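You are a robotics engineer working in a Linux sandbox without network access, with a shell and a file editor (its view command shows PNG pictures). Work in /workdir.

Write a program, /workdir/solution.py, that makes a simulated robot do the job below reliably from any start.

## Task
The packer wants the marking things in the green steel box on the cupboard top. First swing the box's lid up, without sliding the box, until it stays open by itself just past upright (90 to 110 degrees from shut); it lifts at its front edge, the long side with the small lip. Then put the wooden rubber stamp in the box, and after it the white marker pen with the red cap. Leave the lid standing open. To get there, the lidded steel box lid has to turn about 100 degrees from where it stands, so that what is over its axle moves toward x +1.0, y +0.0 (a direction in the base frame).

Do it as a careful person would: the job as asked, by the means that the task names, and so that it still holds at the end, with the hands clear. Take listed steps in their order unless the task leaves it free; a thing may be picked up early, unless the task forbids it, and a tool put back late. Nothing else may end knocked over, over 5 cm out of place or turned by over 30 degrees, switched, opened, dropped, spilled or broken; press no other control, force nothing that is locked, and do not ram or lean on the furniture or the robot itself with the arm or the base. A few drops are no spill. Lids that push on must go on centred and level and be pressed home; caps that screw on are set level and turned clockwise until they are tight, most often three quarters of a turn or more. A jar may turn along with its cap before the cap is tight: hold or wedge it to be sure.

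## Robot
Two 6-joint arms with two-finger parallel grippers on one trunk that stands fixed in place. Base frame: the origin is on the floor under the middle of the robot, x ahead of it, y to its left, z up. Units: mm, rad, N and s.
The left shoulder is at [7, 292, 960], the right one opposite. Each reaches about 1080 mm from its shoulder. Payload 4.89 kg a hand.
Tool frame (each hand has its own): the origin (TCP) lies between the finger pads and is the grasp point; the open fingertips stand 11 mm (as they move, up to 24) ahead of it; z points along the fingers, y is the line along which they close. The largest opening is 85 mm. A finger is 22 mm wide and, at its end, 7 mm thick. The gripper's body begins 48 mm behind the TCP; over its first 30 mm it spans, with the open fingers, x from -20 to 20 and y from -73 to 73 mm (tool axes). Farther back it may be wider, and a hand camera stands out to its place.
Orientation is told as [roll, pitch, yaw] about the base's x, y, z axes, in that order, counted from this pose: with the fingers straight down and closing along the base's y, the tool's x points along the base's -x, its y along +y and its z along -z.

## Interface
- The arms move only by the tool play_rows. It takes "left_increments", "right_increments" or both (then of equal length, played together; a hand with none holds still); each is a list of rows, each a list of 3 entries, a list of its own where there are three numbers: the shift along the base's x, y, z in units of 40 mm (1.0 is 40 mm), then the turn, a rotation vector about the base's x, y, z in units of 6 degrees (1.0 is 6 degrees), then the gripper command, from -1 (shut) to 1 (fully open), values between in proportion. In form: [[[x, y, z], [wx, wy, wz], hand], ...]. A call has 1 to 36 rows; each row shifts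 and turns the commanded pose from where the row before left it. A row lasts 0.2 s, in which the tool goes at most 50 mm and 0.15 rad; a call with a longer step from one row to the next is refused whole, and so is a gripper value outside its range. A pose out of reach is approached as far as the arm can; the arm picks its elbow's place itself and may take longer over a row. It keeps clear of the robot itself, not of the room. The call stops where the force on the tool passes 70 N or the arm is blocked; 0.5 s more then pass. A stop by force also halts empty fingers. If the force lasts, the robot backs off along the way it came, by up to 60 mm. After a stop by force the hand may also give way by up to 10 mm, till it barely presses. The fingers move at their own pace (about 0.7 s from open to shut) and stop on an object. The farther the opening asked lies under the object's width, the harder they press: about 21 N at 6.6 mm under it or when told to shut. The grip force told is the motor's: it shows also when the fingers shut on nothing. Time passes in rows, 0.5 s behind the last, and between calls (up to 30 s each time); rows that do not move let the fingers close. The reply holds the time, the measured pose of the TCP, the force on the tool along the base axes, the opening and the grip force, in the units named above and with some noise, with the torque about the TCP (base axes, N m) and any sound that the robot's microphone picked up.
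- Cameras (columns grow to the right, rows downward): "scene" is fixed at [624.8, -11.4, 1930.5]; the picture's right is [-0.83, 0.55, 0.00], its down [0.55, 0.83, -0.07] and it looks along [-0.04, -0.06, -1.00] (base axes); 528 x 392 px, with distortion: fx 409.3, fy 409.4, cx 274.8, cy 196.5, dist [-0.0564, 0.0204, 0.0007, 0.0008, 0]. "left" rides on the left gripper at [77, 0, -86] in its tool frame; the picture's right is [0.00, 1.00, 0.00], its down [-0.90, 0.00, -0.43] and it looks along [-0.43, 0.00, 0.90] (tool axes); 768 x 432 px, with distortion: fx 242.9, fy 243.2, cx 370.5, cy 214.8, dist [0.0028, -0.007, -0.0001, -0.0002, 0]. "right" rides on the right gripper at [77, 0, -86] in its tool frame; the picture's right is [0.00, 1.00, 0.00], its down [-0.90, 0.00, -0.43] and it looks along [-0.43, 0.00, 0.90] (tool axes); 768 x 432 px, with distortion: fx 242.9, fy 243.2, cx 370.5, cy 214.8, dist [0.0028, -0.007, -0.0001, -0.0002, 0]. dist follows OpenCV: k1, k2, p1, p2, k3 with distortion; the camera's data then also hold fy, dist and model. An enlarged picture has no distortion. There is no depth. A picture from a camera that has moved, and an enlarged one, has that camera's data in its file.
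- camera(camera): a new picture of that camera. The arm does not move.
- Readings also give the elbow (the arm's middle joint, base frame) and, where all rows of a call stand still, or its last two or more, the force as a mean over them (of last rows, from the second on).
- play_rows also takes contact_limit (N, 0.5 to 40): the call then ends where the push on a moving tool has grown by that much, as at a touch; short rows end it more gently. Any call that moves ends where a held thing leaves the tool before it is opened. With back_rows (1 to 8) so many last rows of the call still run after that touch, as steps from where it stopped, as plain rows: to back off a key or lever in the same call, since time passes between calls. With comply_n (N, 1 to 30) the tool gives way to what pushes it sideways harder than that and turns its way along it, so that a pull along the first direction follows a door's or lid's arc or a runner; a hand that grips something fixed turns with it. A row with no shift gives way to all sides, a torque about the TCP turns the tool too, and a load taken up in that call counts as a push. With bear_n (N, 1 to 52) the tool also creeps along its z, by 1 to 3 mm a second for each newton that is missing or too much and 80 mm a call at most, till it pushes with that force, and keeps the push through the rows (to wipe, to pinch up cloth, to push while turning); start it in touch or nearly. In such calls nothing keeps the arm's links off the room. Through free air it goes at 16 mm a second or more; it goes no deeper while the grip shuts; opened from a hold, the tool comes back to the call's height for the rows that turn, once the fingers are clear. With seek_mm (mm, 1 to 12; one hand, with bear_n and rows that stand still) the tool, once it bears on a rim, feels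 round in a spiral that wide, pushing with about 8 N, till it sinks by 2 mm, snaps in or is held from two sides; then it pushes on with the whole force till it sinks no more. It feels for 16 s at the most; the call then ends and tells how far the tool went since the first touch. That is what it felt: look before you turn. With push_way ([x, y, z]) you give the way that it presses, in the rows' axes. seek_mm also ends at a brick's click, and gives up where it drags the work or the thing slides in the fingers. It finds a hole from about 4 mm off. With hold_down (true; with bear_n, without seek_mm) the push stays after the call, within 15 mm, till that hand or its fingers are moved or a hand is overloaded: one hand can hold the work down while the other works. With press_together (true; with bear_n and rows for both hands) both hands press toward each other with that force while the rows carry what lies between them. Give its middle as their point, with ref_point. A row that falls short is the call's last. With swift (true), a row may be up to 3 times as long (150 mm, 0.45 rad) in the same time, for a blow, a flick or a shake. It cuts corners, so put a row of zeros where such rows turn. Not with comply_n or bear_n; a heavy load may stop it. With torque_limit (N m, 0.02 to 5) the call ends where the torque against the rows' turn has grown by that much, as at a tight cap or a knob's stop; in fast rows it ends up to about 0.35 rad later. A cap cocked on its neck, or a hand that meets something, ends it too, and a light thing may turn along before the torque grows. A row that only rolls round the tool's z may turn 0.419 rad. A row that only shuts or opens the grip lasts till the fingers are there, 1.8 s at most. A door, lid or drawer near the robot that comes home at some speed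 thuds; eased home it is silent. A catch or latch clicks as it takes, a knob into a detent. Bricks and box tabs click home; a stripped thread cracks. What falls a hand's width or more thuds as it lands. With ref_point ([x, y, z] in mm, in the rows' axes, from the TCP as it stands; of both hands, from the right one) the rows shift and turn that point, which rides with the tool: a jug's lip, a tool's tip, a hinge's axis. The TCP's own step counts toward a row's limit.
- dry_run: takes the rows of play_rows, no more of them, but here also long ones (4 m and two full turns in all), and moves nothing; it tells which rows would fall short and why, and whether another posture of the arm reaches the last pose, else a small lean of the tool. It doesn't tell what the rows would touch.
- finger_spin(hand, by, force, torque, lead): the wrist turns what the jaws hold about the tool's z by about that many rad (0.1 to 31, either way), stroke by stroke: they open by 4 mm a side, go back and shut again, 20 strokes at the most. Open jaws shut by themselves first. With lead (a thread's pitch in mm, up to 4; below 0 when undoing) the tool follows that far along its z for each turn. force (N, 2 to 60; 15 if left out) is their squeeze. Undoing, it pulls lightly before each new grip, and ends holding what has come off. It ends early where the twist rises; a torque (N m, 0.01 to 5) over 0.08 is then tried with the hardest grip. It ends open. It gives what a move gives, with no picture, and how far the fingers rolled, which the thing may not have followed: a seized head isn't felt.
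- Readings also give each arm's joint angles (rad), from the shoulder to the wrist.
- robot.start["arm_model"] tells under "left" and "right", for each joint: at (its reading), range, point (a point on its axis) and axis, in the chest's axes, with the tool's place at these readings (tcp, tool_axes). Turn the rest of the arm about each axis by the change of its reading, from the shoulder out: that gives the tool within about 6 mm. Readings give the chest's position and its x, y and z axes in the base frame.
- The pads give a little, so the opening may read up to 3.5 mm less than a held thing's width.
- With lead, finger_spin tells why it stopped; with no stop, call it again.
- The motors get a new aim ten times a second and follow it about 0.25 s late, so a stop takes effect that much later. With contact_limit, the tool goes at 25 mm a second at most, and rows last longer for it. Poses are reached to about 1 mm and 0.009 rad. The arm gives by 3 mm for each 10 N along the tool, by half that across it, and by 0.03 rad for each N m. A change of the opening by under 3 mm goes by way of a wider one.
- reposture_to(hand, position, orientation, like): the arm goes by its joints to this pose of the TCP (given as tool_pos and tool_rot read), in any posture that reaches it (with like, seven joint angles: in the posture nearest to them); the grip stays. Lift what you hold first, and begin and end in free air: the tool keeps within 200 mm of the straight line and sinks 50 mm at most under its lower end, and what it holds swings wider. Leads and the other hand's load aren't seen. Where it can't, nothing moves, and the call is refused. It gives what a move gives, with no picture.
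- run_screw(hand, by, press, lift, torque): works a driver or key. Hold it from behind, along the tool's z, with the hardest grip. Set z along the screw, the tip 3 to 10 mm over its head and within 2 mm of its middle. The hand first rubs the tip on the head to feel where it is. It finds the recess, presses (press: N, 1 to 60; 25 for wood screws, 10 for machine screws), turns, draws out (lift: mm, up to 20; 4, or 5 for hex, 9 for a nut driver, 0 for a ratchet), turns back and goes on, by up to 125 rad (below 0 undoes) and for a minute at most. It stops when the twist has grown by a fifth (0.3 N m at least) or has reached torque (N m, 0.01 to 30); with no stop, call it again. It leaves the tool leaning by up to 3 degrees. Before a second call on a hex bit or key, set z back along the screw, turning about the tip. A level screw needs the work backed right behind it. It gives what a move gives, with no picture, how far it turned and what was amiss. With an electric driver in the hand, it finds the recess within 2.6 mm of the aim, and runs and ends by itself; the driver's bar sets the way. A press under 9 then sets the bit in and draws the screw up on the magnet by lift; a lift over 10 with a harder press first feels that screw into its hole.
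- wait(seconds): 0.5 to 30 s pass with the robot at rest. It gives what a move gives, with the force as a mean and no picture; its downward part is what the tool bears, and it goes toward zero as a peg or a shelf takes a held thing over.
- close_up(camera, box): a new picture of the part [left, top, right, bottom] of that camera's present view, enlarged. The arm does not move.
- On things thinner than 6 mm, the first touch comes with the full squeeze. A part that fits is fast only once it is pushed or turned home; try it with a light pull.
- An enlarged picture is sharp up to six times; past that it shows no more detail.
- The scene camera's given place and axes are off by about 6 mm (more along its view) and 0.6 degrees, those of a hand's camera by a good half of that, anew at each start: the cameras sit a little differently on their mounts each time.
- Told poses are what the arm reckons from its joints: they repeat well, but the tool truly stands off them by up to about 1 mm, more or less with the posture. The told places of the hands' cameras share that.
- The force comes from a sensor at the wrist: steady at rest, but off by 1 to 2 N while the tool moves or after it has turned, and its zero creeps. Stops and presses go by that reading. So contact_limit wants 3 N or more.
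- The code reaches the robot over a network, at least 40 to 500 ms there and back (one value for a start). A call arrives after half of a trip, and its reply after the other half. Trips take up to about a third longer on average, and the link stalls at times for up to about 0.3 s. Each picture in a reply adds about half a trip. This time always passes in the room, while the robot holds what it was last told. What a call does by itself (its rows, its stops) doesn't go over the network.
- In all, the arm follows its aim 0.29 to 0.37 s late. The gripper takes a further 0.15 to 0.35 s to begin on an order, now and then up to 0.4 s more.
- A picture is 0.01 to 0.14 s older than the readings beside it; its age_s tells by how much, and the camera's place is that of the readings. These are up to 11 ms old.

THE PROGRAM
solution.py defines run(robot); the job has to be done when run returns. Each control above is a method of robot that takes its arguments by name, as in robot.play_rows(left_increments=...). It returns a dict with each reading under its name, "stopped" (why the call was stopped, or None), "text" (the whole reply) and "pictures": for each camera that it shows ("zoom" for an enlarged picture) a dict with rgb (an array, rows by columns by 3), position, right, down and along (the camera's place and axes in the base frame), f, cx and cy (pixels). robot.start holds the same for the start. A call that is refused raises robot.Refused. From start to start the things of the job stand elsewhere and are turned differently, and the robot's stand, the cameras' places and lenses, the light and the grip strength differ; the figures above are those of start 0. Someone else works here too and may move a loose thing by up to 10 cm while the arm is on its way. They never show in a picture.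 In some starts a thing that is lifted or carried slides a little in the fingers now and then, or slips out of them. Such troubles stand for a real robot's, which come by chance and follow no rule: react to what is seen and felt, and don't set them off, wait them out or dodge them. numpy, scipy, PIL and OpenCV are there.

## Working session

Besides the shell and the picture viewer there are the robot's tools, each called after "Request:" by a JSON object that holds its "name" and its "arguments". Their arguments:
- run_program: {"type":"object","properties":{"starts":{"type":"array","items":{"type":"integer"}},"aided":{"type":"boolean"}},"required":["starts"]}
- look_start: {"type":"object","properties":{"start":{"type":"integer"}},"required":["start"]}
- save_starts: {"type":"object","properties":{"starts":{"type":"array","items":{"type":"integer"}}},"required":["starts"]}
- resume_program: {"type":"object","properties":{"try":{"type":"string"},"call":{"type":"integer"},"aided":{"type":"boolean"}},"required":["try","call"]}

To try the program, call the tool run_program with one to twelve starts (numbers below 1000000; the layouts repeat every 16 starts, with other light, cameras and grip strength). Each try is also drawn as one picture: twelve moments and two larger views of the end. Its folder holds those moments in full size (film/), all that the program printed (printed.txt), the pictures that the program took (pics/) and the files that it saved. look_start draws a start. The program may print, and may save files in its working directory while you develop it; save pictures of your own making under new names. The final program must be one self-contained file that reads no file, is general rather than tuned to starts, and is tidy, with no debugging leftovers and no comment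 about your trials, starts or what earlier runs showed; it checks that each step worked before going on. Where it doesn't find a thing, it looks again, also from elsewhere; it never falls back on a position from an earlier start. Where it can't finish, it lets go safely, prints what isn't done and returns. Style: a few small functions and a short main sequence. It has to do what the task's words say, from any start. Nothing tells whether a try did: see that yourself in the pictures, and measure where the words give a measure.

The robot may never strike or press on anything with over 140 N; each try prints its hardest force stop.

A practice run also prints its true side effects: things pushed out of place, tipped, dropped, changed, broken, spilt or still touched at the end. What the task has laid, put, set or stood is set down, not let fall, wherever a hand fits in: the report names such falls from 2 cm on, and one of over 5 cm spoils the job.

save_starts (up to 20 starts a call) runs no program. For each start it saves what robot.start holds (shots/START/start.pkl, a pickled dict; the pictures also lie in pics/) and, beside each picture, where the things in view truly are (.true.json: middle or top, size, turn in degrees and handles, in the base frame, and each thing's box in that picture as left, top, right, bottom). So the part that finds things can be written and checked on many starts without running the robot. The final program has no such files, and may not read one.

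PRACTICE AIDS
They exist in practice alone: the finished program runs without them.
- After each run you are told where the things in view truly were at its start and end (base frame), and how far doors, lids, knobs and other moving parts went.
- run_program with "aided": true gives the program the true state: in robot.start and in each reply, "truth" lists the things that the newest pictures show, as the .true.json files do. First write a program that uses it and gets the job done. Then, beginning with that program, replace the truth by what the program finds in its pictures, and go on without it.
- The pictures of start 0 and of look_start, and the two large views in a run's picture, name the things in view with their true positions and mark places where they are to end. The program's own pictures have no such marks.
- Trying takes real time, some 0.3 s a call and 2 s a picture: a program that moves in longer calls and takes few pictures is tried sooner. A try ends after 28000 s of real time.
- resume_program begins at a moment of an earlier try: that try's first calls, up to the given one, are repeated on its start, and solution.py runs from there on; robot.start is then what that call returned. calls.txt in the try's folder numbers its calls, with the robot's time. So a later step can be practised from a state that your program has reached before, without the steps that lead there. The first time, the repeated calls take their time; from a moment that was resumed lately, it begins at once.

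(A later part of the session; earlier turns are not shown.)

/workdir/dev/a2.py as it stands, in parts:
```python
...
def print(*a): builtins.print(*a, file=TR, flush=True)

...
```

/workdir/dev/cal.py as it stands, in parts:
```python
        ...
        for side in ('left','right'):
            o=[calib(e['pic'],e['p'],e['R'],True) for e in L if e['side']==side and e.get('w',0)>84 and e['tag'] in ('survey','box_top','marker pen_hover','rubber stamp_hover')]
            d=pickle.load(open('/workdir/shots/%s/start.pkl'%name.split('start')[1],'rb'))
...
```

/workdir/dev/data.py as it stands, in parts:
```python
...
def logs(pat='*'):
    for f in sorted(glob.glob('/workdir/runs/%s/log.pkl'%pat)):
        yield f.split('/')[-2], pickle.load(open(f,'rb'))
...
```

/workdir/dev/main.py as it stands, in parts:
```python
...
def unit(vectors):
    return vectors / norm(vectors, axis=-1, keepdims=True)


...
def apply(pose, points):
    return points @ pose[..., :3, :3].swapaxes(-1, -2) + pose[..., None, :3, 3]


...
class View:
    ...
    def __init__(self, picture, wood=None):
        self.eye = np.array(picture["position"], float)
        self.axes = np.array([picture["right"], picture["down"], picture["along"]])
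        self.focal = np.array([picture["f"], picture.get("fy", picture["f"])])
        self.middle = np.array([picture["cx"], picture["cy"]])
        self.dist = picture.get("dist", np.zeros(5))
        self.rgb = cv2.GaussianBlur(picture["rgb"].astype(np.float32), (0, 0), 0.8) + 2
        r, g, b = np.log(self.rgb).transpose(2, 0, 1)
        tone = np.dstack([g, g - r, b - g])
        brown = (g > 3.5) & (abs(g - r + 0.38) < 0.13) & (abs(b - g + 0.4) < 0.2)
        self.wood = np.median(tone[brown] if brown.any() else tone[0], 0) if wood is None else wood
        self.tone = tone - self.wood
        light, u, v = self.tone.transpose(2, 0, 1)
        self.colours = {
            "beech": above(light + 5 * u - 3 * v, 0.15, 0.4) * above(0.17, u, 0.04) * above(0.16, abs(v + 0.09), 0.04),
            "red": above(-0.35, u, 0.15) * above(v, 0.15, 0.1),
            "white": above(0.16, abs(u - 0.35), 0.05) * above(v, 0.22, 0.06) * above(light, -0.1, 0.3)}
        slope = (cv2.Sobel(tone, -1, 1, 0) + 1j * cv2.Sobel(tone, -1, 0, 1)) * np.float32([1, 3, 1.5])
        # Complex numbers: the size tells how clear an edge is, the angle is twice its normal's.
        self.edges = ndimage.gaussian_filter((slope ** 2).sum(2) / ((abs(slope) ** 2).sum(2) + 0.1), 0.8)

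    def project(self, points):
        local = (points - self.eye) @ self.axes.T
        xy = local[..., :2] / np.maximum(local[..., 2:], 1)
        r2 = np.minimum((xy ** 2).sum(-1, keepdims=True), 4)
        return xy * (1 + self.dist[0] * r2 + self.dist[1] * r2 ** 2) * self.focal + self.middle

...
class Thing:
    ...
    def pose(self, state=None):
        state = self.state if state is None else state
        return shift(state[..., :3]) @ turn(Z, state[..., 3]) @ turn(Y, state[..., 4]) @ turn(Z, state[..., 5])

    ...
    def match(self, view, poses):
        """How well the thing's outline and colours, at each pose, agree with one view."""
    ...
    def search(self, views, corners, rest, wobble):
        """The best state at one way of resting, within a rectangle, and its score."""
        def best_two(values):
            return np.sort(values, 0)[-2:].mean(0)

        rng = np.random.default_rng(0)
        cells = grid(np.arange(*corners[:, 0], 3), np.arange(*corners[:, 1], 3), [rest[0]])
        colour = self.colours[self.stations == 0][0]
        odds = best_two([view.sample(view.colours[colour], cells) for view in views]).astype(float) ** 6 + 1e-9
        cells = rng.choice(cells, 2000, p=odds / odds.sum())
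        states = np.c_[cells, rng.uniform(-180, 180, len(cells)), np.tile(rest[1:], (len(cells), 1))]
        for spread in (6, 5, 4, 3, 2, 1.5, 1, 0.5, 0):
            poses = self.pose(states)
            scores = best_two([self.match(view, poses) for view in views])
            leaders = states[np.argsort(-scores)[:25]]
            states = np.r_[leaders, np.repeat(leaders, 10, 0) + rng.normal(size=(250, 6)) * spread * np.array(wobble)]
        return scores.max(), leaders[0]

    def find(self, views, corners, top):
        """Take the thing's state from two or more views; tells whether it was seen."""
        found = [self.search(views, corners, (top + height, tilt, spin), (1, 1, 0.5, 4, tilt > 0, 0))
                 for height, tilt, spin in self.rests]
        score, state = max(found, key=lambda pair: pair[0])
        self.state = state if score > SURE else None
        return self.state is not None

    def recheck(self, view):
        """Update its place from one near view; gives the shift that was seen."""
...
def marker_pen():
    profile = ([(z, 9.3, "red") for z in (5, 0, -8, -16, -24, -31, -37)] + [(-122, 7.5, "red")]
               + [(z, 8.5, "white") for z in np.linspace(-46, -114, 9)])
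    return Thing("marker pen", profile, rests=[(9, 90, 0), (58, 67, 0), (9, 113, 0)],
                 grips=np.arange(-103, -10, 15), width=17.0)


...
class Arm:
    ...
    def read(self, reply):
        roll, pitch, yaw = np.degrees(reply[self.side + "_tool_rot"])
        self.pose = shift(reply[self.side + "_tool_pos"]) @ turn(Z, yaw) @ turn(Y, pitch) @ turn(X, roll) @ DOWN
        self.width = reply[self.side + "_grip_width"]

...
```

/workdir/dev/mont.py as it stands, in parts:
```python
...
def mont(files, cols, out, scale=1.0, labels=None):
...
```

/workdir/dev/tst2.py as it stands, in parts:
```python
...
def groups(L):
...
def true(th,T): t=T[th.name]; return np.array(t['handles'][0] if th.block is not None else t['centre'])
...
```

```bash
        if seen and box.is_open():
            return
    raise NotDone("the lid did not stay open")


def put_in_box(bench, thing):
    """Where the hand cannot enter the box as it holds the thing, it takes a new grip on a free spot."""
    inside = apply(bench.box.poses()[0], grid(np.arange(-30, 21, 10), np.arange(-80, 81, 10), [Box.FLOOR]))
    penalties = np.r_[np.zeros(len(inside)), np.full(len(bench.free_spots), 1500)]
    bring(bench, thing, bench.box.holds, np.r_[inside, bench.free_spots], penalties)


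def final_check(bench):
    bench.locate(bench.stamp)
    if not (bench.box.is_open() and bench.box.holds(bench.stamp)):
        raise NotDone("the last look does not show the lid open and the stamp in the box")


def run(robot):
    bench = Bench(robot)
    steps = [("find the box", bench.explore),
             ("open the lid", lambda: open_lid(bench)),
             ("put the stamp in the box", lambda: put_in_box(bench, bench.stamp)),
             ("put the marker in the box", lambda: put_in_box(bench, bench.marker)),
             ("check the result", lambda: final_check(bench))]
    try:
        while steps:
            steps[0][1]()
            print("Done:", steps.pop(0)[0])
    except (NotDone, robot.Refused) as reason:
        print(f"Stopped, as {reason}. Not done:", "; ".join(name for name, _ in steps))
    for arm in bench.arms:
        arm.park()
E
cat > tst2.py <<'E'
from main import *; from data import *; import sys, time
def P4(e):
    T=np.eye(4); T[:3,:3]=e['R']; T[:3,3]=e['p']; return T
def groups(L):
    off={}; wood={}
    for s in ('left','right'):
        e=[e for e in L if e['side']==s and e['tag']=='survey'][0]; v=View(e['pic'])
        off[s]=camera_offset(v,P4(e)); wood[s]=v.wood
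    def mk(e):
        v=View(e['pic'],wood[e['side']]); v.eye+=e['R']@off[e['side']]; return v
    G=[]
    for e in L:
        if e['side']=='scene' or 'R' not in e: continue
        if G and G[-1][0]==e['tag'] and e['tag'][-3:]!='pre': G[-1][1].append(e)
        else: G.append((e['tag'],[e]))
    return [(t,E[-1]['truth'],boxc(E[0]),(lambda E=E:[mk(e) for e in E])) for t,E in G]
def centre(th): return th.state[:3] if th.block is not None else apply(th.pose(),-58.5*Z[None])[0]
def true(th,T): t=T[th.name]; return np.array(t['handles'][0] if th.block is not None else t['centre'])
if __name__=='__main__':
  for name,L in logs(sys.argv[1]):
    things=[rubber_stamp(),marker_pen()]
    for tag,T,b,mk in groups(L):
      V=None
      for th in things:
        if not(tag.startswith('survey') or tag.startswith(th.name)): continue
        V=V or mk(); k=true(th,T); t0=time.time(); sc=[]
        o=th.search
        def spy(*a): r=o(*a); sc.append(round(r[0],2)); return r
        th.search=spy
        if len(V)>1: th.find(V,b[:2]+AREA if 'survey' in tag else k[:2]+[[-250],[250]],850)
        elif th.state is not None: th.recheck(V[0])
        del th.search
        err=centre(th)-k if th.state is not None else np.full(3,99)
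        print(name[-2:],th.name[:6],tag[-7:],len(V),T[th.name]['tilt'],'scores',*sc,'err',err.round(1),'tilt',None if th.state is None else th.state[4].round(),'%.1fs'%(time.time()-t0),'BAD' if norm(err)>6 else '',flush=True)
E
export OMP_NUM_THREADS=1 OPENBLAS_NUM_THREADS=1
(python3 tst2.py '013_start2[5678]' > o1.txt &  python3 tst2.py '013_start[23][9018]' > o2.txt; wait); cat o1.txt; grep -v ^28 o2.txt
```

```text
25 rubber survey 6 0 scores 0.48 0.25 0.28 err [-0.2 -0.  -1.3] tilt 0.0 5.0s 
25 marker survey 6 0 scores 0.65 0.35 0.65 err [-1.9 -1.4  2.3] tilt 96.0 3.9s 
25 rubber p_hover 2 0 scores 0.44 0.24 0.38 err [ 0.5 -0.8  0.2] tilt 0.0 1.4s 
25 rubber amp_pre 1 0 scores 0.45 err [ 0.5 -0.6  0.2] tilt 0.0 0.2s 
25 rubber tamp_at 1 0 scores 0.42 err [0.8 0.7 0.2] tilt 0.0 0.3s 
25 rubber p_hover 2 89 scores 0.19 0.52 0.25 err [ 0.6 -1.3  0.1] tilt 89.0 1.5s 
25 marker n_hover 2 0 scores 0.67 0.31 0.66 err [-0.5 -1.9  1.5] tilt 95.0 1.2s 
25 marker pen_pre 1 0 scores 0.67 err [-0.5 -1.7  1.5] tilt 95.0 0.2s 
25 marker  pen_at 1 0 scores 0.63 err [ 0.1 -2.1  1.5] tilt 95.0 0.2s 
25 marker n_hover 2 0 scores 0.7 0.33 0.65 err [-1.8 -0.4  3.4] tilt 95.0 1.2s 
25 rubber survey2 6 89 scores 0.22 0.44 0.26 err [-0.2 -2.   0.3] tilt 89.0 5.5s 
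25 marker survey2 6 0 scores 0.68 0.39 0.67 err [-2.1 -0.5  3.5] tilt 94.0 3.7s 
25 rubber amp_pre 1 89 scores 0.53 err [ 0.3 -0.7  0.3] tilt 89.0 0.3s 
25 rubber tamp_at 1 89 scores 0.19 err [-34.7  49.3   0.3] tilt 89.0 0.3s BAD
25 rubber p_hover 2 89 scores 0.19 0.51 0.26 err [ 0.1 -1.2  0.1] tilt 88.0 1.5s 
25 marker pen_pre 1 0 scores 0.7 err [-1.1 -1.3  3.5] tilt 94.0 0.3s 
25 marker  pen_at 1 0 scores 0.65 err [-1.  -0.7  3.5] tilt 94.0 0.2s 
25 marker n_hover 2 18 scores 0.67 0.32 0.6 err [-0.1 -0.7  0.1] tilt 96.0 1.2s 
26 rubber survey 6 0 scores 0.48 0.33 0.33 err [ 0.6  0.2 -3.1] tilt 0.0 5.3s 
26 marker survey 6 0 scores 0.62 0.32 0.63 err [-1.  -0.3  2.3] tilt 97.0 3.6s 
26 rubber p_hover 2 0 scores 0.38 0.19 0.22 err [ 1.8 -0.1 -0.9] tilt 0.0 1.6s 
26 rubber amp_pre 1 0 scores 0.52 err [ 1.5 -0.2 -0.9] tilt 0.0 0.2s 
26 rubber tamp_at 1 0 scores 0.38 err [ 1.5  0.7 -0.9] tilt 0.0 0.2s 
26 rubber p_hover 2 0 scores 0.4 0.19 0.24 err [ 0.9 -0.4  0.3] tilt 0.0 1.4s 
26 marker n_hover 2 0 scores 0.62 0.32 0.57 err [-1.8  0.6  3. ] tilt 95.0 1.1s 
26 marker pen_pre 1 0 scores 0.67 err [-1.7 -1.2  3. ] tilt 95.0 0.2s 
26 marker  pen_at 1 0 scores 0.6 err [-0.4 -1.6  3. ] tilt 95.0 0.2s 
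26 marker n_hover 2 0 scores 0.68 0.34 0.68 err [-2.5  1.2  3.7] tilt 94.0 1.1s 
26 rubber survey2 6 0 scores 0.48 0.24 0.27 err [-0.4 -1.2  0.9] tilt 0.0 5.0s 
26 marker survey2 6 0 scores 0.66 0.35 0.66 err [-2.9  2.   3.4] tilt 96.0 3.6s 
26 rubber amp_pre 1 0 scores 0.49 err [ 0.4 -0.   0.9] tilt 0.0 0.3s 
26 rubber tamp_at 1 0 scores 0.41 err [0.3 0.5 0.9] tilt 0.0 0.3s 
26 rubber p_hover 2 0 scores 0.57 0.31 0.35 err [-0.8  0.2  3.9] tilt 0.0 1.7s 
26 marker pen_pre 1 0 scores 0.69 err [-2.1  0.6  3.4] tilt 96.0 0.2s 
26 marker  pen_at 1 0 scores 0.59 err [-1.5 -0.   3.4] tilt 96.0 0.2s 
26 marker n_hover 2 54 scores 0.62 0.32 0.61 err [ 0.4  0.9 -1. ] tilt 95.0 1.3s 
27 rubber survey 6 0 scores 0.41 0.22 0.21 err [-3.6 -3.1  1.7] tilt 0.0 5.1s 
27 marker survey 6 0 scores 0.64 0.36 0.63 err [-3.  -9.4  4. ] tilt 91.0 3.6s BAD
27 rubber p_hover 2 0 scores 0.37 0.17 0.21 err [-0.4 -2.3 -2.8] tilt 0.0 1.6s 
27 rubber amp_pre 1 0 scores 0.4 err [ 0.7 -2.9 -2.8] tilt 0.0 0.3s 
27 rubber tamp_at 1 0 scores 0.38 err [ 0.8 -0.4 -2.8] tilt 0.0 0.3s 
27 rubber p_hover 2 89 scores 0.1 0.34 0.17 err [-0.7 -1.9 -1.7] tilt 89.0 1.7s 
27 marker n_hover 2 0 scores 0.63 0.31 0.64 err [ 0.3 -2.4  1.7] tilt 97.0 1.3s 
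27 marker pen_pre 1 0 scores 0.66 err [-1.2 -2.1  1.7] tilt 97.0 0.2s 
27 marker  pen_at 1 0 scores 0.55 err [-0.2 -1.8  1.7] tilt 97.0 0.2s 
27 marker n_hover 2 36 scores 0.59 0.31 0.56 err [-0.1 -2.9 -3.1] tilt 87.0 1.3s 
27 rubber survey2 6 89 scores 0.12 0.31 0.18 err [-2.9 -3.   0.4] tilt 90.0 4.9s 
27 marker survey2 6 36 scores 0.65 0.32 0.66 err [-0.1 -0.6  5. ] tilt 94.0 3.8s 
27 rubber amp_pre 1 89 scores 0.41 err [-0.2  0.   0.4] tilt 90.0 0.3s 
27 rubber tamp_at 1 89 scores 0.29 err [0.8 0.7 0.4] tilt 90.0 0.3s 
27 rubber p_hover 2 89 scores 0.26 0.56 0.34 err [ 0.6 -2.6 -1.1] tilt 91.0 1.7s 
27 marker pen_pre 1 36 scores 0.69 err [-0.9 -1.2  5. ] tilt 94.0 0.2s 
27 marker  pen_at 1 36 scores 0.6 err [-1.7 -1.2  5. ] tilt 94.0 0.2s 
27 marker n_hover 2 36 scores 0.59 0.31 0.54 err [ 6.5 -1.  -0.7] tilt 92.0 1.2s BAD
28 rubber survey 6 0 scores 0.41 0.2 0.25 err [ 0.1 -1.3  0.9] tilt 0.0 5.0s 
28 marker survey 6 0 scores 0.65 0.34 0.65 err [-1.2 -7.1  5.2] tilt 92.0 3.7s BAD
28 rubber p_hover 2 0 scores 0.41 0.2 0.21 err [-0.4 -1.   1.9] tilt 0.0 1.7s 
28 rubber amp_pre 1 0 scores 0.46 err [ 0.  -0.6  1.9] tilt 0.0 0.3s 
28 rubber tamp_at 1 0 scores 0.37 err [-1.3 -0.7  1.9] tilt 0.0 0.3s 
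28 rubber p_hover 2 89 scores 0.15 0.51 0.46 err [ 1.9 -0.  -3.5] tilt 93.0 1.6s 
28 marker n_hover 2 0 scores 0.67 0.32 0.67 err [-2.8 -4.2  2. ] tilt 96.0 1.1s 
28 marker pen_pre 1 0 scores 0.67 err [-2.  -2.8  2. ] tilt 96.0 0.2s 
28 marker  pen_at 1 162 scores 0.34 err [-1.9  3.3  2. ] tilt 96.0 0.2s 
28 marker n_hover 2 162 scores 0.67 0.31 0.67 err [-3.6 -2.1  4.4] tilt 95.0 1.1s BAD
28 rubber survey2 6 89 scores 0.2 0.51 0.47 err [ 0.3  0.4 -1.9] tilt 96.0 4.8s 
28 marker survey2 6 162 scores 0.67 0.32 0.66 err [-2.6  0.2  4.8] tilt 94.0 3.4s 
28 rubber amp_pre 1 89 scores 0.41 err [ 0.7 -1.6 -1.9] tilt 96.0 0.3s 
28 rubber tamp_at 1 89 scores 0.32 err [ 4.6 -5.  -1.9] tilt 96.0 0.3s BAD
28 rubber p_hover 2 89 scores 0.18 0.47 0.26 err [-0.1 -1.   3.3] tilt 87.0 1.6s 
28 marker pen_pre 1 162 scores 0.66 err [-3.2 -0.7  4.8] tilt 94.0 0.2s 
28 marker  pen_at 1 162 scores 0.61 err [-1.8  0.3  4.8] tilt 94.0 0.2s 
28 marker n_hover 2 162 scores 0.67 0.32 0.68 err [-2.7 -2.4  0.9] tilt 96.0 1.2s 
29 rubber survey 6 0 scores 0.44 0.26 0.31 err [-3.7 -1.3  1.5] tilt 0.0 5.3s 
29 marker survey 6 0 scores 0.64 0.35 0.64 err [-4.7 -5.6  1. ] tilt 93.0 3.6s BAD
29 rubber p_hover 2 0 scores 0.42 0.2 0.25 err [-1.5 -1.3  0.2] tilt 0.0 1.5s 
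29 rubber amp_pre 1 0 scores 0.46 err [ 0.2 -0.4  0.2] tilt 0.0 0.2s 
29 rubber tamp_at 1 0 scores 0.33 err [-0.7 -0.2  0.2] tilt 0.0 0.3s 
29 rubber p_hover 2 0 scores 0.45 0.23 0.3 err [-1.4 -1.4  0.4] tilt 0.0 1.6s 
29 marker n_hover 2 0 scores 0.66 0.31 0.65 err [-2.  -4.6  2.5] tilt 95.0 1.2s 
29 marker pen_pre 1 0 scores 0.66 err [-1.5 -3.5  2.5] tilt 95.0 0.2s 
29 marker  pen_at 1 0 scores 0.59 err [-0.6 -3.   2.5] tilt 95.0 0.2s 
29 marker n_hover 2 18 scores 0.67 0.32 0.55 err [-1.2 -3.8  3.9] tilt 95.0 1.4s 
29 rubber survey2 6 0 scores 0.47 0.24 0.28 err [-3.  -2.1  1.8] tilt 0.0 5.1s 
29 marker survey2 6 18 scores 0.66 0.32 0.65 err [-0.1 -5.2  3.9] tilt 95.0 3.7s BAD
29 rubber amp_pre 1 0 scores 0.46 err [-0.9 -1.2  1.8] tilt 0.0 0.3s 
29 rubber tamp_at 1 0 scores 0.45 err [-2.4 -0.5  1.8] tilt 0.0 0.3s 
29 rubber p_hover 2 0 scores 0.6 0.33 0.42 err [-0.1 -0.9 -1.5] tilt 0.0 1.6s 
29 marker pen_pre 1 18 scores 0.65 err [-1.1 -3.5  3.9] tilt 95.0 0.2s 
29 marker  pen_at 1 18 scores 0.52 err [-0.6 -3.1  3.9] tilt 95.0 0.2s 
29 marker n_hover 2 0 scores 0.63 0.3 0.58 err [ 0.2 -2.8 -0.5] tilt 95.0 1.3s 
30 rubber survey 6 0 scores 0.4 0.22 0.25 err [-1.5 -0.2  0.3] tilt 0.0 4.9s 
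30 marker survey 6 0 scores 0.66 0.34 0.65 err [-3.8 -7.2  5.7] tilt 93.0 3.3s BAD
30 rubber p_hover 2 0 scores 0.4 0.2 0.22 err [ 0.7  0.1 -3. ] tilt 0.0 1.5s 
30 rubber amp_pre 1 0 scores 0.43 err [ 0.7 -0.8 -3. ] tilt 0.0 0.3s 
30 rubber tamp_at 1 0 scores 0.44 err [ 0.9 -0.2 -3. ] tilt 0.0 0.3s 
30 rubber p_hover 2 89 scores 0.18 0.36 0.2 err [ 3.4 -2.2 -7.3] tilt 85.0 1.7s BAD
30 marker n_hover 2 0 scores 0.61 0.31 0.6 err [-0.3 -1.9  1.7] tilt 95.0 1.3s 
30 marker pen_pre 1 0 scores 0.66 err [-0.7 -2.3  1.7] tilt 95.0 0.2s 
30 marker  pen_at 1 0 scores 0.57 err [ 0.  -2.1  1.7] tilt 95.0 0.2s 
30 marker n_hover 2 0 scores 0.6 0.31 0.58 err [-1.  -3.   1.5] tilt 95.0 1.2s 
30 rubber survey2 6 89 scores 0.15 0.38 0.23 err [-0.9  1.   3.4] tilt 91.0 5.0s 
30 marker survey2 6 0 scores 0.63 0.31 0.59 err [-3.3 -7.   5.6] tilt 93.0 3.6s BAD
30 rubber amp_pre 1 89 scores 0.43 err [-0.3  0.8  3.4] tilt 91.0 0.3s 
30 rubber tamp_at 1 89 scores 0.29 err [-0.4 -0.3  3.4] tilt 91.0 0.3s 
30 rubber p_hover 2 92 scores 0.08 0.45 0.38 err [ 0.8  0.3 -5.3] tilt 93.0 1.7s 
30 marker pen_pre 1 0 scores 0.66 err [-1.5 -2.8  5.6] tilt 93.0 0.2s BAD
30 marker  pen_at 1 0 scores 0.53 err [-0.8 -1.7  5.6] tilt 93.0 0.2s 
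30 marker n_hover 2 0 scores 0.6 0.32 0.59 err [ 3.3 -1.5 -2.1] tilt 94.0 1.3s 
31 rubber survey 6 0 scores 0.39 0.25 0.23 err [ 0.2 -1.1 -0.3] tilt 0.0 5.0s 
31 marker survey 6 0 scores 0.64 0.32 0.63 err [-1.3 -8.9  4. ] tilt 95.0 3.6s BAD
31 rubber p_hover 2 0 scores 0.38 0.2 0.23 err [-0.3 -1.2 -2. ] tilt 0.0 1.8s 
31 rubber amp_pre 1 0 scores 0.4 err [-0.  -0.5 -2. ] tilt 0.0 0.3s 
31 rubber tamp_at 1 0 scores 0.39 err [ 1.1  0.2 -2. ] tilt 0.0 0.3s 
31 rubber p_hover 2 92 scores 0.16 0.29 0.34 err [ 4.1  1.9 -7.2] tilt 90.0 1.7s BAD
31 marker n_hover 2 0 scores 0.63 0.31 0.62 err [-1.3 -1.   2.6] tilt 95.0 1.2s 
31 marker pen_pre 1 0 scores 0.66 err [-1.4 -2.3  2.6] tilt 95.0 0.2s 
31 marker  pen_at 1 0 scores 0.59 err [-0.2 -2.1  2.6] tilt 95.0 0.2s 
31 marker n_hover 2 18 scores 0.67 0.32 0.68 err [-1.1 -1.2  0.6] tilt 96.0 1.3s 
31 rubber survey2 6 92 scores 0.19 0.31 0.38 err [ 3.3 -2.6 -9.4] tilt 94.0 4.8s BAD
31 marker survey2 6 18 scores 0.64 0.39 0.58 err [-1.9 -1.8  6.6] tilt 94.0 3.7s BAD
31 rubber amp_pre 1 92 scores 0.3 err [ 0.8 -3.4 -9.4] tilt 94.0 0.3s BAD
31 rubber tamp_at 1 91 scores 0.25 err [ 0.8 -2.4 -9.4] tilt 94.0 0.3s BAD
31 rubber p_hover 2 92 scores 0.16 0.32 0.38 err [ 5.1 -3.2 -2.8] tilt 94.0 1.6s BAD
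31 marker pen_pre 1 18 scores 0.64 err [-1.  -2.4  6.6] tilt 94.0 0.2s BAD
31 marker  pen_at 1 18 scores 0.52 err [-0.2 -2.3  6.6] tilt 94.0 0.2s BAD
31 marker n_hover 2 18 scores 0.65 0.33 0.58 err [ 0.4 -0.7  1.4] tilt 94.0 1.2s 
38 rubber survey 6 0 scores 0.33 0.19 0.24 err [-1.2 -0.9  1.5] tilt 0.0 4.8s 
38 marker survey 6 0 scores 0.67 0.32 0.63 err [-0.6 -4.9  2.6] tilt 93.0 3.3s 
38 rubber p_hover 2 0 scores 0.33 0.13 0.15 err [-0.7 -0.7  0.9] tilt 0.0 1.5s 
38 rubber amp_pre 1 0 scores 0.34 err [0.4 0.4 0.9] tilt 0.0 0.3s 
38 rubber tamp_at 1 0 scores 0.13 err [0.4 0.4 0.9] tilt 0.0 0.3s 
38 rubber p_hover 2 0 scores 0.38 0.2 0.25 err [-0.7  0.1  0.7] tilt 0.0 1.5s 
38 marker n_hover 2 0 scores 0.62 0.32 0.55 err [-0.6 -1.7  1.4] tilt 97.0 1.1s 
38 marker pen_pre 1 0 scores 0.67 err [-1.5 -2.8  1.4] tilt 97.0 0.2s 
38 marker  pen_at 1 0 scores 0.6 err [-0.8 -2.9  1.4] tilt 97.0 0.2s 
38 marker n_hover 2 0 scores 0.57 0.42 0.52 err [-1.4 -2.4  6.4] tilt 95.0 1.1s BAD
38 rubber survey2 6 0 scores 0.38 0.24 0.27 err [-1.  -0.3  0.6] tilt 0.0 4.7s 
38 marker survey2 6 0 scores 0.6 0.43 0.58 err [-1.1 -4.2  8.2] tilt 94.0 3.6s BAD
38 rubber amp_pre 1 0 scores 0.39 err [-0.4  0.3  0.6] tilt 0.0 0.3s 
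38 rubber tamp_at 1 0 scores 0.4 err [0.2 0.7 0.6] tilt 0.0 0.3s 
38 rubber p_hover 2 0 scores 0.54 0.29 0.31 err [ 0.7 -0.  -0. ] tilt 0.0 1.5s 
38 marker pen_pre 1 0 scores 0.67 err [ 0.6 -2.6  8.2] tilt 94.0 0.2s BAD
38 marker  pen_at 1 0 scores 0.53 err [ 1.6 -2.2  8.2] tilt 94.0 0.2s BAD
38 marker n_hover 2 0 scores 0.63 0.33 0.59 err [-0.4 -2.2  1.5] tilt 95.0 1.1s 
```

```bash
cd /workdir/dev; python3 - <<'E'
s=open('main.py').read()
s=s.replace('''        self.edges = ndimage.gaussian_filter((slope ** 2).sum(2) / ((abs(slope) ** 2).sum(2) + 0.1), 0.8)
''','''        strongest = ndimage.maximum_filter((abs(slope) ** 2).sum(2), 3)
        self.edges = ndimage.gaussian_filter((slope ** 2).sum(2) / (strongest + 0.06), 0.6)
''')
s=s.replace('''            scores = best_two([self.match(view, poses) for view in views])
''','''            off_rest = norm(states[:, [2, 4]] - rest[:2], axis=1)
            scores = best_two([self.match(view, poses) for view in views]) * (0.9 + 0.1 * np.exp(-(off_rest / 6) ** 2))
''')
open('main.py','w').write(s)
E
cat > st.py <<'E'
import sys,re,numpy as np
R={}
for l in sys.stdin:
    m=re.match(r'(\d+) (\w+) +(\S+) (\d) (\d+) scores (.*) err \[(.*)\] tilt (\S+)',l)
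    k=(m[2],m[3] if m[3]!='survey2' else 'survey'); sc=list(map(float,m[6].split())); e=list(map(float,m[7].split()))
    if 'BAD' in l: print(l.strip())
    if np.linalg.norm(e)<20: R.setdefault(k,[]).append([max(sc)]+e+[float(m[8])])
for k,r in R.items():
    r=np.array(r); print(k,len(r),'score min/med',r[:,0].min(),np.median(r[:,0]).round(2),'mean',r[:,1:].mean(0).round(1),'sd',r[:,1:].std(0).round(1))
E
export OMP_NUM_THREADS=1 OPENBLAS_NUM_THREADS=1
(python3 tst2.py '013_start2[5678]' > o1.txt &  python3 tst2.py '013_start[23][9018]' > o2.txt; wait); (cat o1.txt; grep -v ^28 o2.txt) | python3 st.py
```

```text
25 marker pen_pre 1 0 scores 0.4 err [ 6.2 -1.5 -0.5] tilt 90.0 0.2s BAD
25 rubber tamp_at 1 89 scores 0.15 err [-33.8  49.4  -1.1] tilt 89.0 0.3s BAD
27 marker survey 6 0 scores 0.48 0.24 0.44 err [-3.4 -9.8  4.5] tilt 92.0 3.2s BAD
27 rubber p_hover 2 89 scores 0.08 0.24 0.12 err [99 99 99] tilt None 1.5s BAD
27 marker pen_pre 1 0 scores 0.42 err [ 6.5 -2.1 -0.6] tilt 90.0 0.2s BAD
27 rubber survey2 6 89 scores 0.08 0.23 0.14 err [99 99 99] tilt None 4.5s BADTraceback (most recent call last):
  File "/workdir/dev/st.py", line 5, in <module>
    k=(m[2],m[3] if m[3]!='survey2' else 'survey'); sc=list(map(float,m[6].split())); e=list(map(float,m[7].split()))
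       ~^^^
TypeError: 'NoneType' object is not subscriptable
```

```bash
cd /workdir/dev; sed -i 's/^    k=(m\[2\]/    if not m or m[8]=="None": print(l.strip()); continue\n    k=(m[2]/' st.py; (cat o1.txt; grep -v ^28 o2.txt) | python3 st.py; cat > v2.py <<'E'
from tst2 import *; from mont import mont
ims=[];lab=[]
for name,L in logs('013_start[23][570]'):
    th=marker_pen()
    for tag,T,b,mk in groups(L):
        if tag not in ('marker pen_hover','marker pen_at'): continue
        V=mk(); k=true(th,T)
        if len(V)>1: th.find(V,k[:2]+[[-250],[250]],850); V=V[:1]
        else: th.recheck(V[0])
        v=V[0]; ps=th.pose(); P=apply(ps,th.bits[0]); Tt=th.bits[1]@ps[:3,:3].T
        rim=P+unit(np.cross(Tt,P-v.eye))*th.bits[2][:,None]; px=v.project(np.r_[rim,th.state[None,:3]]); c=v.project(k).round()
        h=int(243*85/norm(k-v.eye)); z=200/h
        o=(c-h).astype(int); M=np.float32([[z,0,-o[0]*z],[0,z,-o[1]*z]])
        im=cv2.warpAffine(np.clip(v.rgb[...,::-1]*1.2,0,255).astype(np.uint8),M,(400,400),flags=cv2.INTER_CUBIC)
        for q in px: cv2.circle(im,tuple(((q-o)*z).round().astype(int)),1,(255,255,0),-1)
        ims+=[im]
mont(ims,5,'m0.png')
E
python3 v2.py
```

```text
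25 marker pen_pre 1 0 scores 0.4 err [ 6.2 -1.5 -0.5] tilt 90.0 0.2s BAD
25 rubber tamp_at 1 89 scores 0.15 err [-33.8  49.4  -1.1] tilt 89.0 0.3s BAD
27 marker survey 6 0 scores 0.48 0.24 0.44 err [-3.4 -9.8  4.5] tilt 92.0 3.2s BAD
27 rubber p_hover 2 89 scores 0.08 0.24 0.12 err [99 99 99] tilt None 1.5s BAD
27 marker pen_pre 1 0 scores 0.42 err [ 6.5 -2.1 -0.6] tilt 90.0 0.2s BAD
27 rubber survey2 6 89 scores 0.08 0.23 0.14 err [99 99 99] tilt None 4.5s BAD
27 rubber amp_pre 1 89 scores err [99 99 99] tilt None 0.0s BAD
27 rubber tamp_at 1 89 scores err [99 99 99] tilt None 0.0s BAD
27 marker n_hover 2 36 scores 0.38 0.21 0.29 err [ 8.2  1.1 -0.9] tilt 89.0 1.0s BAD
28 marker survey 6 0 scores 0.46 0.23 0.36 err [-1.4 -5.7  4.1] tilt 91.0 3.8s BAD
30 marker survey 6 0 scores 0.47 0.22 0.4 err [-3.1 -5.9  4. ] tilt 92.0 3.4s BAD
30 rubber p_hover 2 89 scores 0.11 0.25 0.14 err [99 99 99] tilt None 1.6s BAD
31 marker survey 6 0 scores 0.45 0.24 0.42 err [-0.1 -5.8  1.9] tilt 92.0 3.3s BAD
31 rubber p_hover 2 92 scores 0.11 0.17 0.16 err [99 99 99] tilt None 2.0s BAD
31 rubber survey2 6 92 scores 0.13 0.2 0.23 err [99 99 99] tilt None 4.9s BAD
31 rubber amp_pre 1 92 scores err [99 99 99] tilt None 0.0s BAD
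31 rubber tamp_at 1 91 scores err [99 99 99] tilt None 0.0s BAD
31 rubber p_hover 2 92 scores 0.12 0.19 0.19 err [99 99 99] tilt None 1.7s BAD
38 rubber survey 6 0 scores 0.25 0.15 0.17 err [99 99 99] tilt None 6.4s BAD
38 rubber p_hover 2 0 scores 0.24 0.09 0.09 err [99 99 99] tilt None 1.7s BAD
38 rubber amp_pre 1 0 scores err [99 99 99] tilt None 0.0s BAD
38 rubber tamp_at 1 0 scores err [99 99 99] tilt None 0.0s BAD
38 marker pen_pre 1 0 scores 0.43 err [ 5.7 -2.3 -0.1] tilt 90.0 0.2s BAD
38 marker n_hover 2 0 scores 0.33 0.27 0.29 err [-3.2 -1.7  8.1] tilt 93.0 1.0s BAD
38 marker survey2 6 0 scores 0.4 0.25 0.43 err [-5.9 -6.9 23.7] tilt 114.0 3.3s BAD
38 marker pen_pre 1 0 scores 0.34 err [-0.5 -6.2 23.7] tilt 114.0 0.2s BAD
38 marker  pen_at 1 0 scores 0.19 err [-0.5 -6.2 23.7] tilt 114.0 0.2s BAD
('rubber', 'survey') 13 score min/med 0.27 0.33 mean [-1.  -1.1  0.7 21. ] sd [ 1.3  0.8  0.8 38.3]
('marker', 'survey') 15 score min/med 0.43 0.46 mean [-1.2 -3.6  2.2 91.5] sd [1.5 2.6 1.5 1.4]
('rubber', 'p_hover') 19 score min/med 0.27 0.33 mean [-0.2 -0.7  0.2 28.1] sd [ 0.9  0.7  1.6 41.3]
('rubber', 'amp_pre') 13 score min/med 0.26 0.32 mean [ 0.1 -0.4  0.3 21. ] sd [ 0.6  0.5  1.2 38.3]
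('rubber', 'tamp_at') 12 score min/med 0.2 0.28 mean [ 0.1 -0.1  0.4 15.3] sd [ 0.7  0.5  1.2 34.3]
('marker', 'n_hover') 24 score min/med 0.33 0.44 mean [-0.4 -1.5  0.5 91.7] sd [2.4 1.6 2.4 2.2]
('marker', 'pen_pre') 15 score min/med 0.39 0.42 mean [ 0.8 -1.7  0.8 91.1] sd [2.7 0.9 1.8 2.1]
('marker', 'pen_at') 15 score min/med 0.27 0.38 mean [-0.4 -1.2  0.8 91.1] sd [0.8 1.  1.8 2.1]
```

View /workdir/dev/m0.png

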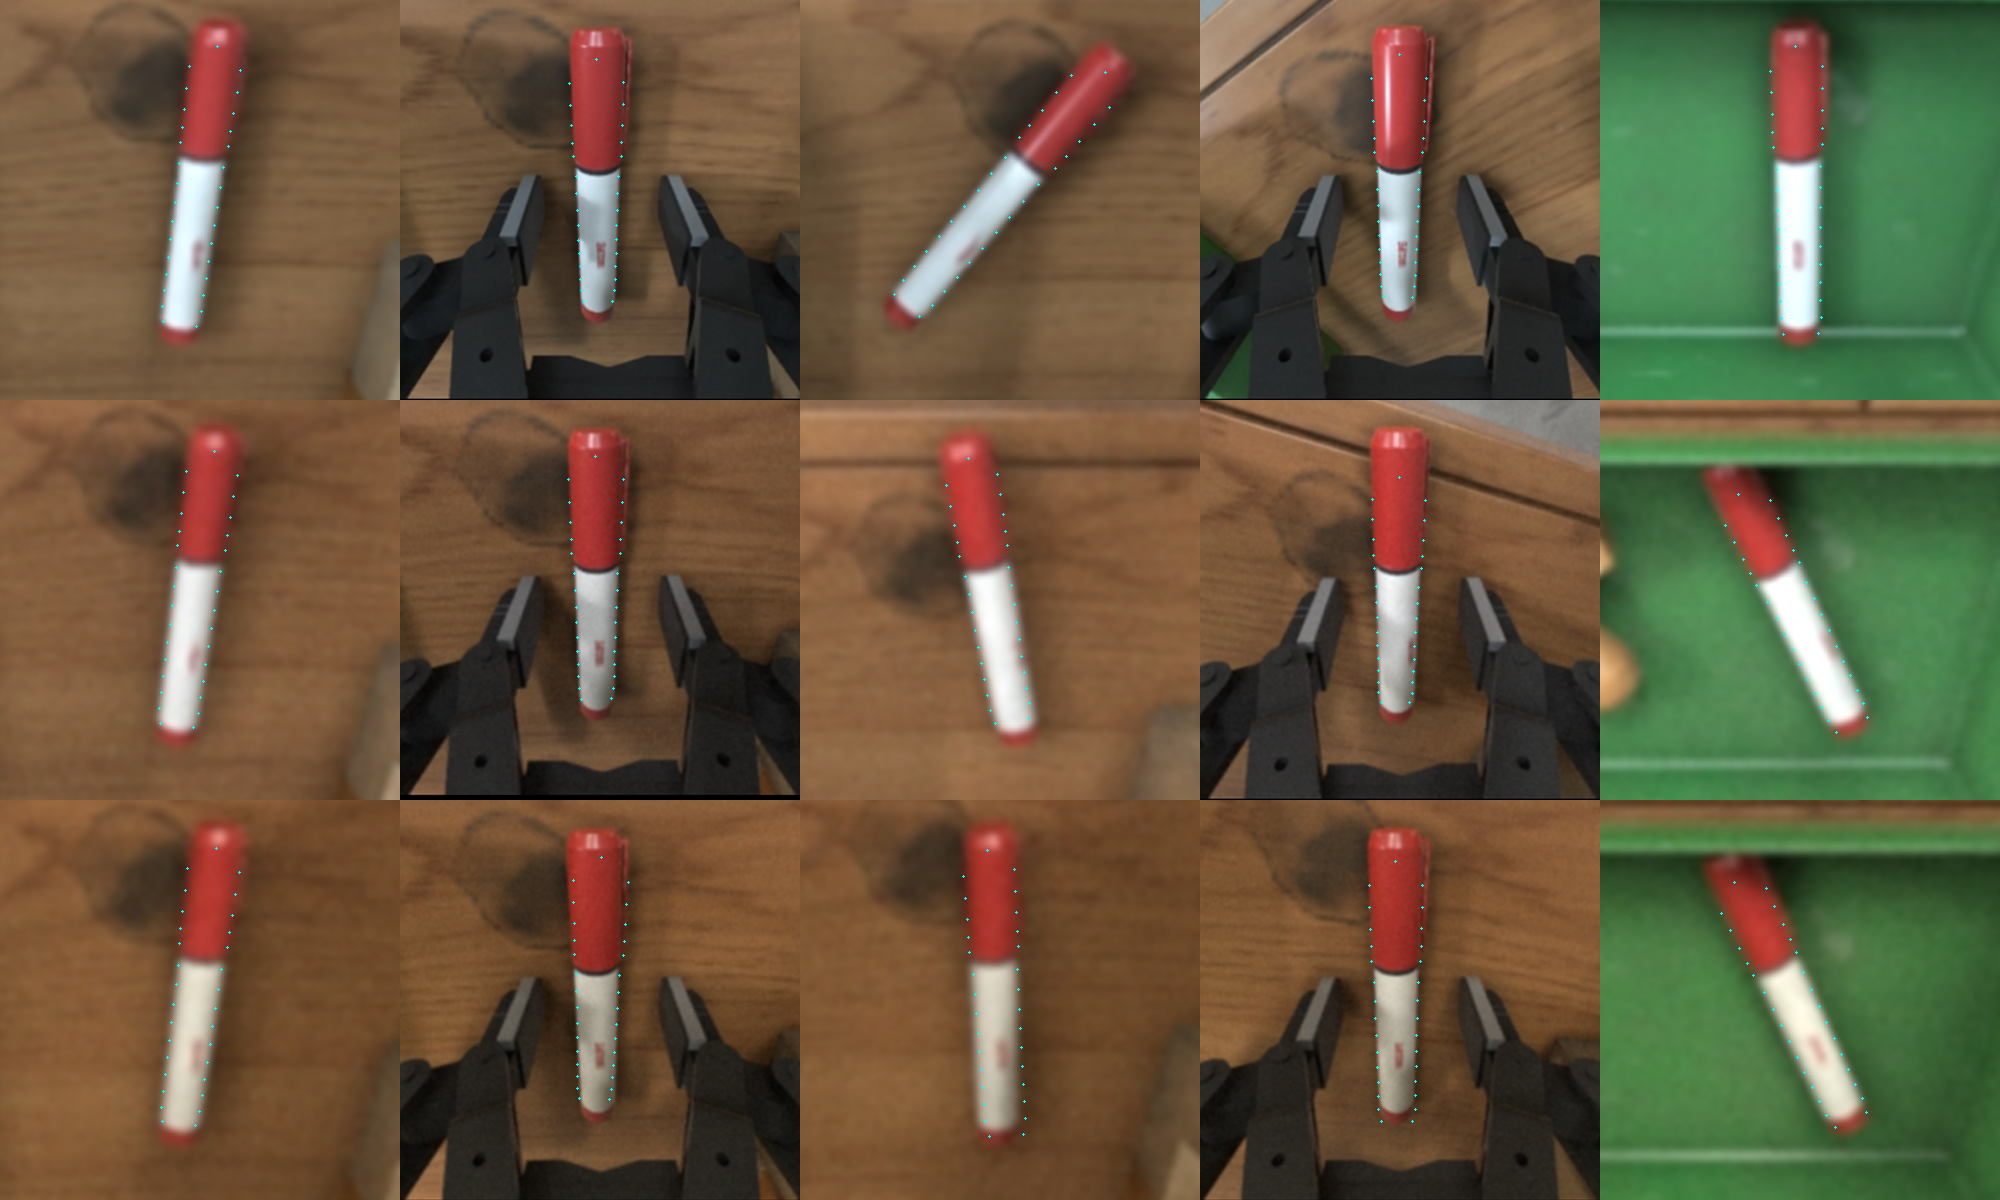

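```bash
cd /workdir/dev; python3 - <<'E'
s=open('main.py').read()
s=s.replace('''        strongest = ndimage.maximum_filter((abs(slope) ** 2).sum(2), 3)
        self.edges = ndimage.gaussian_filter((slope ** 2).sum(2) / (strongest + 0.06), 0.6)
''','''        self.edges = ndimage.gaussian_filter((slope ** 2).sum(2) / ((abs(slope) ** 2).sum(2) + 0.1), 0.8)
''')
s=s.replace("(0.9 + 0.1 * np.exp(-(off_rest / 6) ** 2))","(0.88 + 0.12 * np.exp(-(off_rest / 5) ** 2))")
s=s.replace('''[(-122, 7.5, "red")]
               + [(z, 8.5, "white") for z in np.linspace(-46, -114, 9)])''','''[(-122, 6.5, "red")]
               + [(z, r, "white") for z, r in np.linspace((-46, 8.4), (-114, 7.3), 9)])''')
open('main.py','w').write(s)
E
grep -n "off_rest\|edges =\|7.3" main.py
export OMP_NUM_THREADS=1 OPENBLAS_NUM_THREADS=1
(python3 tst2.py '013_start2[5678]' > o1.txt &  python3 tst2.py '013_start[23][9018]' > o2.txt; wait); (cat o1.txt; grep -v ^28 o2.txt) | python3 st.py
```

```text
86:        self.edges = ndimage.gaussian_filter((slope ** 2).sum(2) / ((abs(slope) ** 2).sum(2) + 0.1), 0.8)
125:    edges = [((-11, 42.6, -23), (-11, 42.6, 2), -1.5 * X), ((-6, 42.6, 10.7), (6, 42.6, 10.7), 1.5 * Z),
293:            off_rest = norm(states[:, [2, 4]] - rest[:2], axis=1)
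294:            scores = best_two([self.match(view, poses) for view in views]) * (0.88 + 0.12 * np.exp(-(off_rest / 5) ** 2))
325:               + [(z, r, "white") for z, r in np.linspace((-46, 8.4), (-114, 7.3), 9)])
25 rubber tamp_at 1 89 scores 0.18 err [-33.6  49.6   0.2] tilt 90.0 0.3s BAD
27 marker survey 6 0 scores 0.61 0.33 0.53 err [-3.3 -9.4  3.5] tilt 91.0 3.1s BAD
27 marker n_hover 2 36 scores 0.56 0.29 0.47 err [ 6.6 -1.1 -0.9] tilt 91.0 1.1s BAD
28 marker survey 6 0 scores 0.62 0.31 0.56 err [-0.9 -5.6  2.9] tilt 92.0 3.6s BAD
28 marker n_hover 2 0 scores 0.61 0.3 0.57 err [-3.1 -3.9  3.5] tilt 95.0 1.1s BAD
28 marker n_hover 2 162 scores 0.63 0.31 0.49 err [-3.8 -2.3  4.1] tilt 94.0 1.1s BAD
29 marker survey 6 0 scores 0.62 0.3 0.55 err [-4.9 -6.6  2.7] tilt 92.0 3.2s BAD
29 marker n_hover 2 0 scores 0.61 0.29 0.57 err [-1.7 -4.3  4.1] tilt 93.0 1.1s BAD
29 marker survey2 6 18 scores 0.61 0.31 0.57 err [-0.6 -5.   4.4] tilt 94.0 3.3s BAD
30 marker survey 6 0 scores 0.62 0.31 0.55 err [-3.7 -6.6  4.9] tilt 93.0 3.1s BAD
31 rubber p_hover 2 92 scores 0.15 0.28 0.28 err [ 4.6 -2.  -5.2] tilt 104.0 1.5s BAD
31 marker n_hover 2 18 scores 0.61 0.32 0.57 err [-3.6  0.3  5.9] tilt 94.0 1.3s BAD
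31 rubber survey2 6 92 scores 0.17 0.28 0.32 err [  4.9  -3.7 -11.6] tilt 93.0 4.7s BAD
31 rubber amp_pre 1 92 scores 0.29 err [  1.3  -4.5 -11.6] tilt 93.0 0.3s BAD
31 rubber tamp_at 1 91 scores 0.24 err [  1.3  -3.5 -11.6] tilt 93.0 0.3s BAD
31 rubber p_hover 2 92 scores 0.15 0.29 0.3 err [ 6.5 -1.7 -5.9] tilt 103.0 1.7s BAD
38 marker survey2 6 0 scores 0.54 0.41 0.57 err [-4.2 -6.5 22.9] tilt 113.0 3.5s BAD
38 marker pen_pre 1 0 scores 0.51 err [-0.3 -6.3 22.9] tilt 113.0 0.2s BAD
38 marker  pen_at 1 0 scores 0.3 err [-0.4 -6.8 22.9] tilt 113.0 0.2s BAD
('rubber', 'survey') 16 score min/med 0.31 0.41 mean [-0.8 -1.2 -0.1 28.2] sd [ 2.   1.   3.  41.9]
('marker', 'survey') 15 score min/med 0.58 0.61 mean [-1.7 -3.2  3.2 92.5] sd [1.5 3.3 1.  0.7]
('rubber', 'p_hover') 24 score min/med 0.28 0.42 mean [ 0.4 -0.8 -0.7 38.4] sd [ 1.9  0.9  2.  45.6]
('rubber', 'amp_pre') 16 score min/med 0.29 0.46 mean [ 0.1 -0.6 -0.2 28.2] sd [ 0.6  1.1  3.  41.9]
('rubber', 'tamp_at') 15 score min/med 0.14 0.37 mean [-0.1 -0.2 -0.2 24.1] sd [ 1.1  1.   3.1 40. ]
('marker', 'n_hover') 24 score min/med 0.53 0.58 mean [-0.4 -1.7  1.9 92.5] sd [2.5 1.5 2.6 1.6]
('marker', 'pen_pre') 15 score min/med 0.58 0.65 mean [-0.8 -1.7  3.1 92.8] sd [0.9 1.1 1.7 1.5]
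('marker', 'pen_at') 15 score min/med 0.35 0.58 mean [-0.5 -1.1  3.1 92.8] sd [0.6 1.5 1.7 1.5]
```

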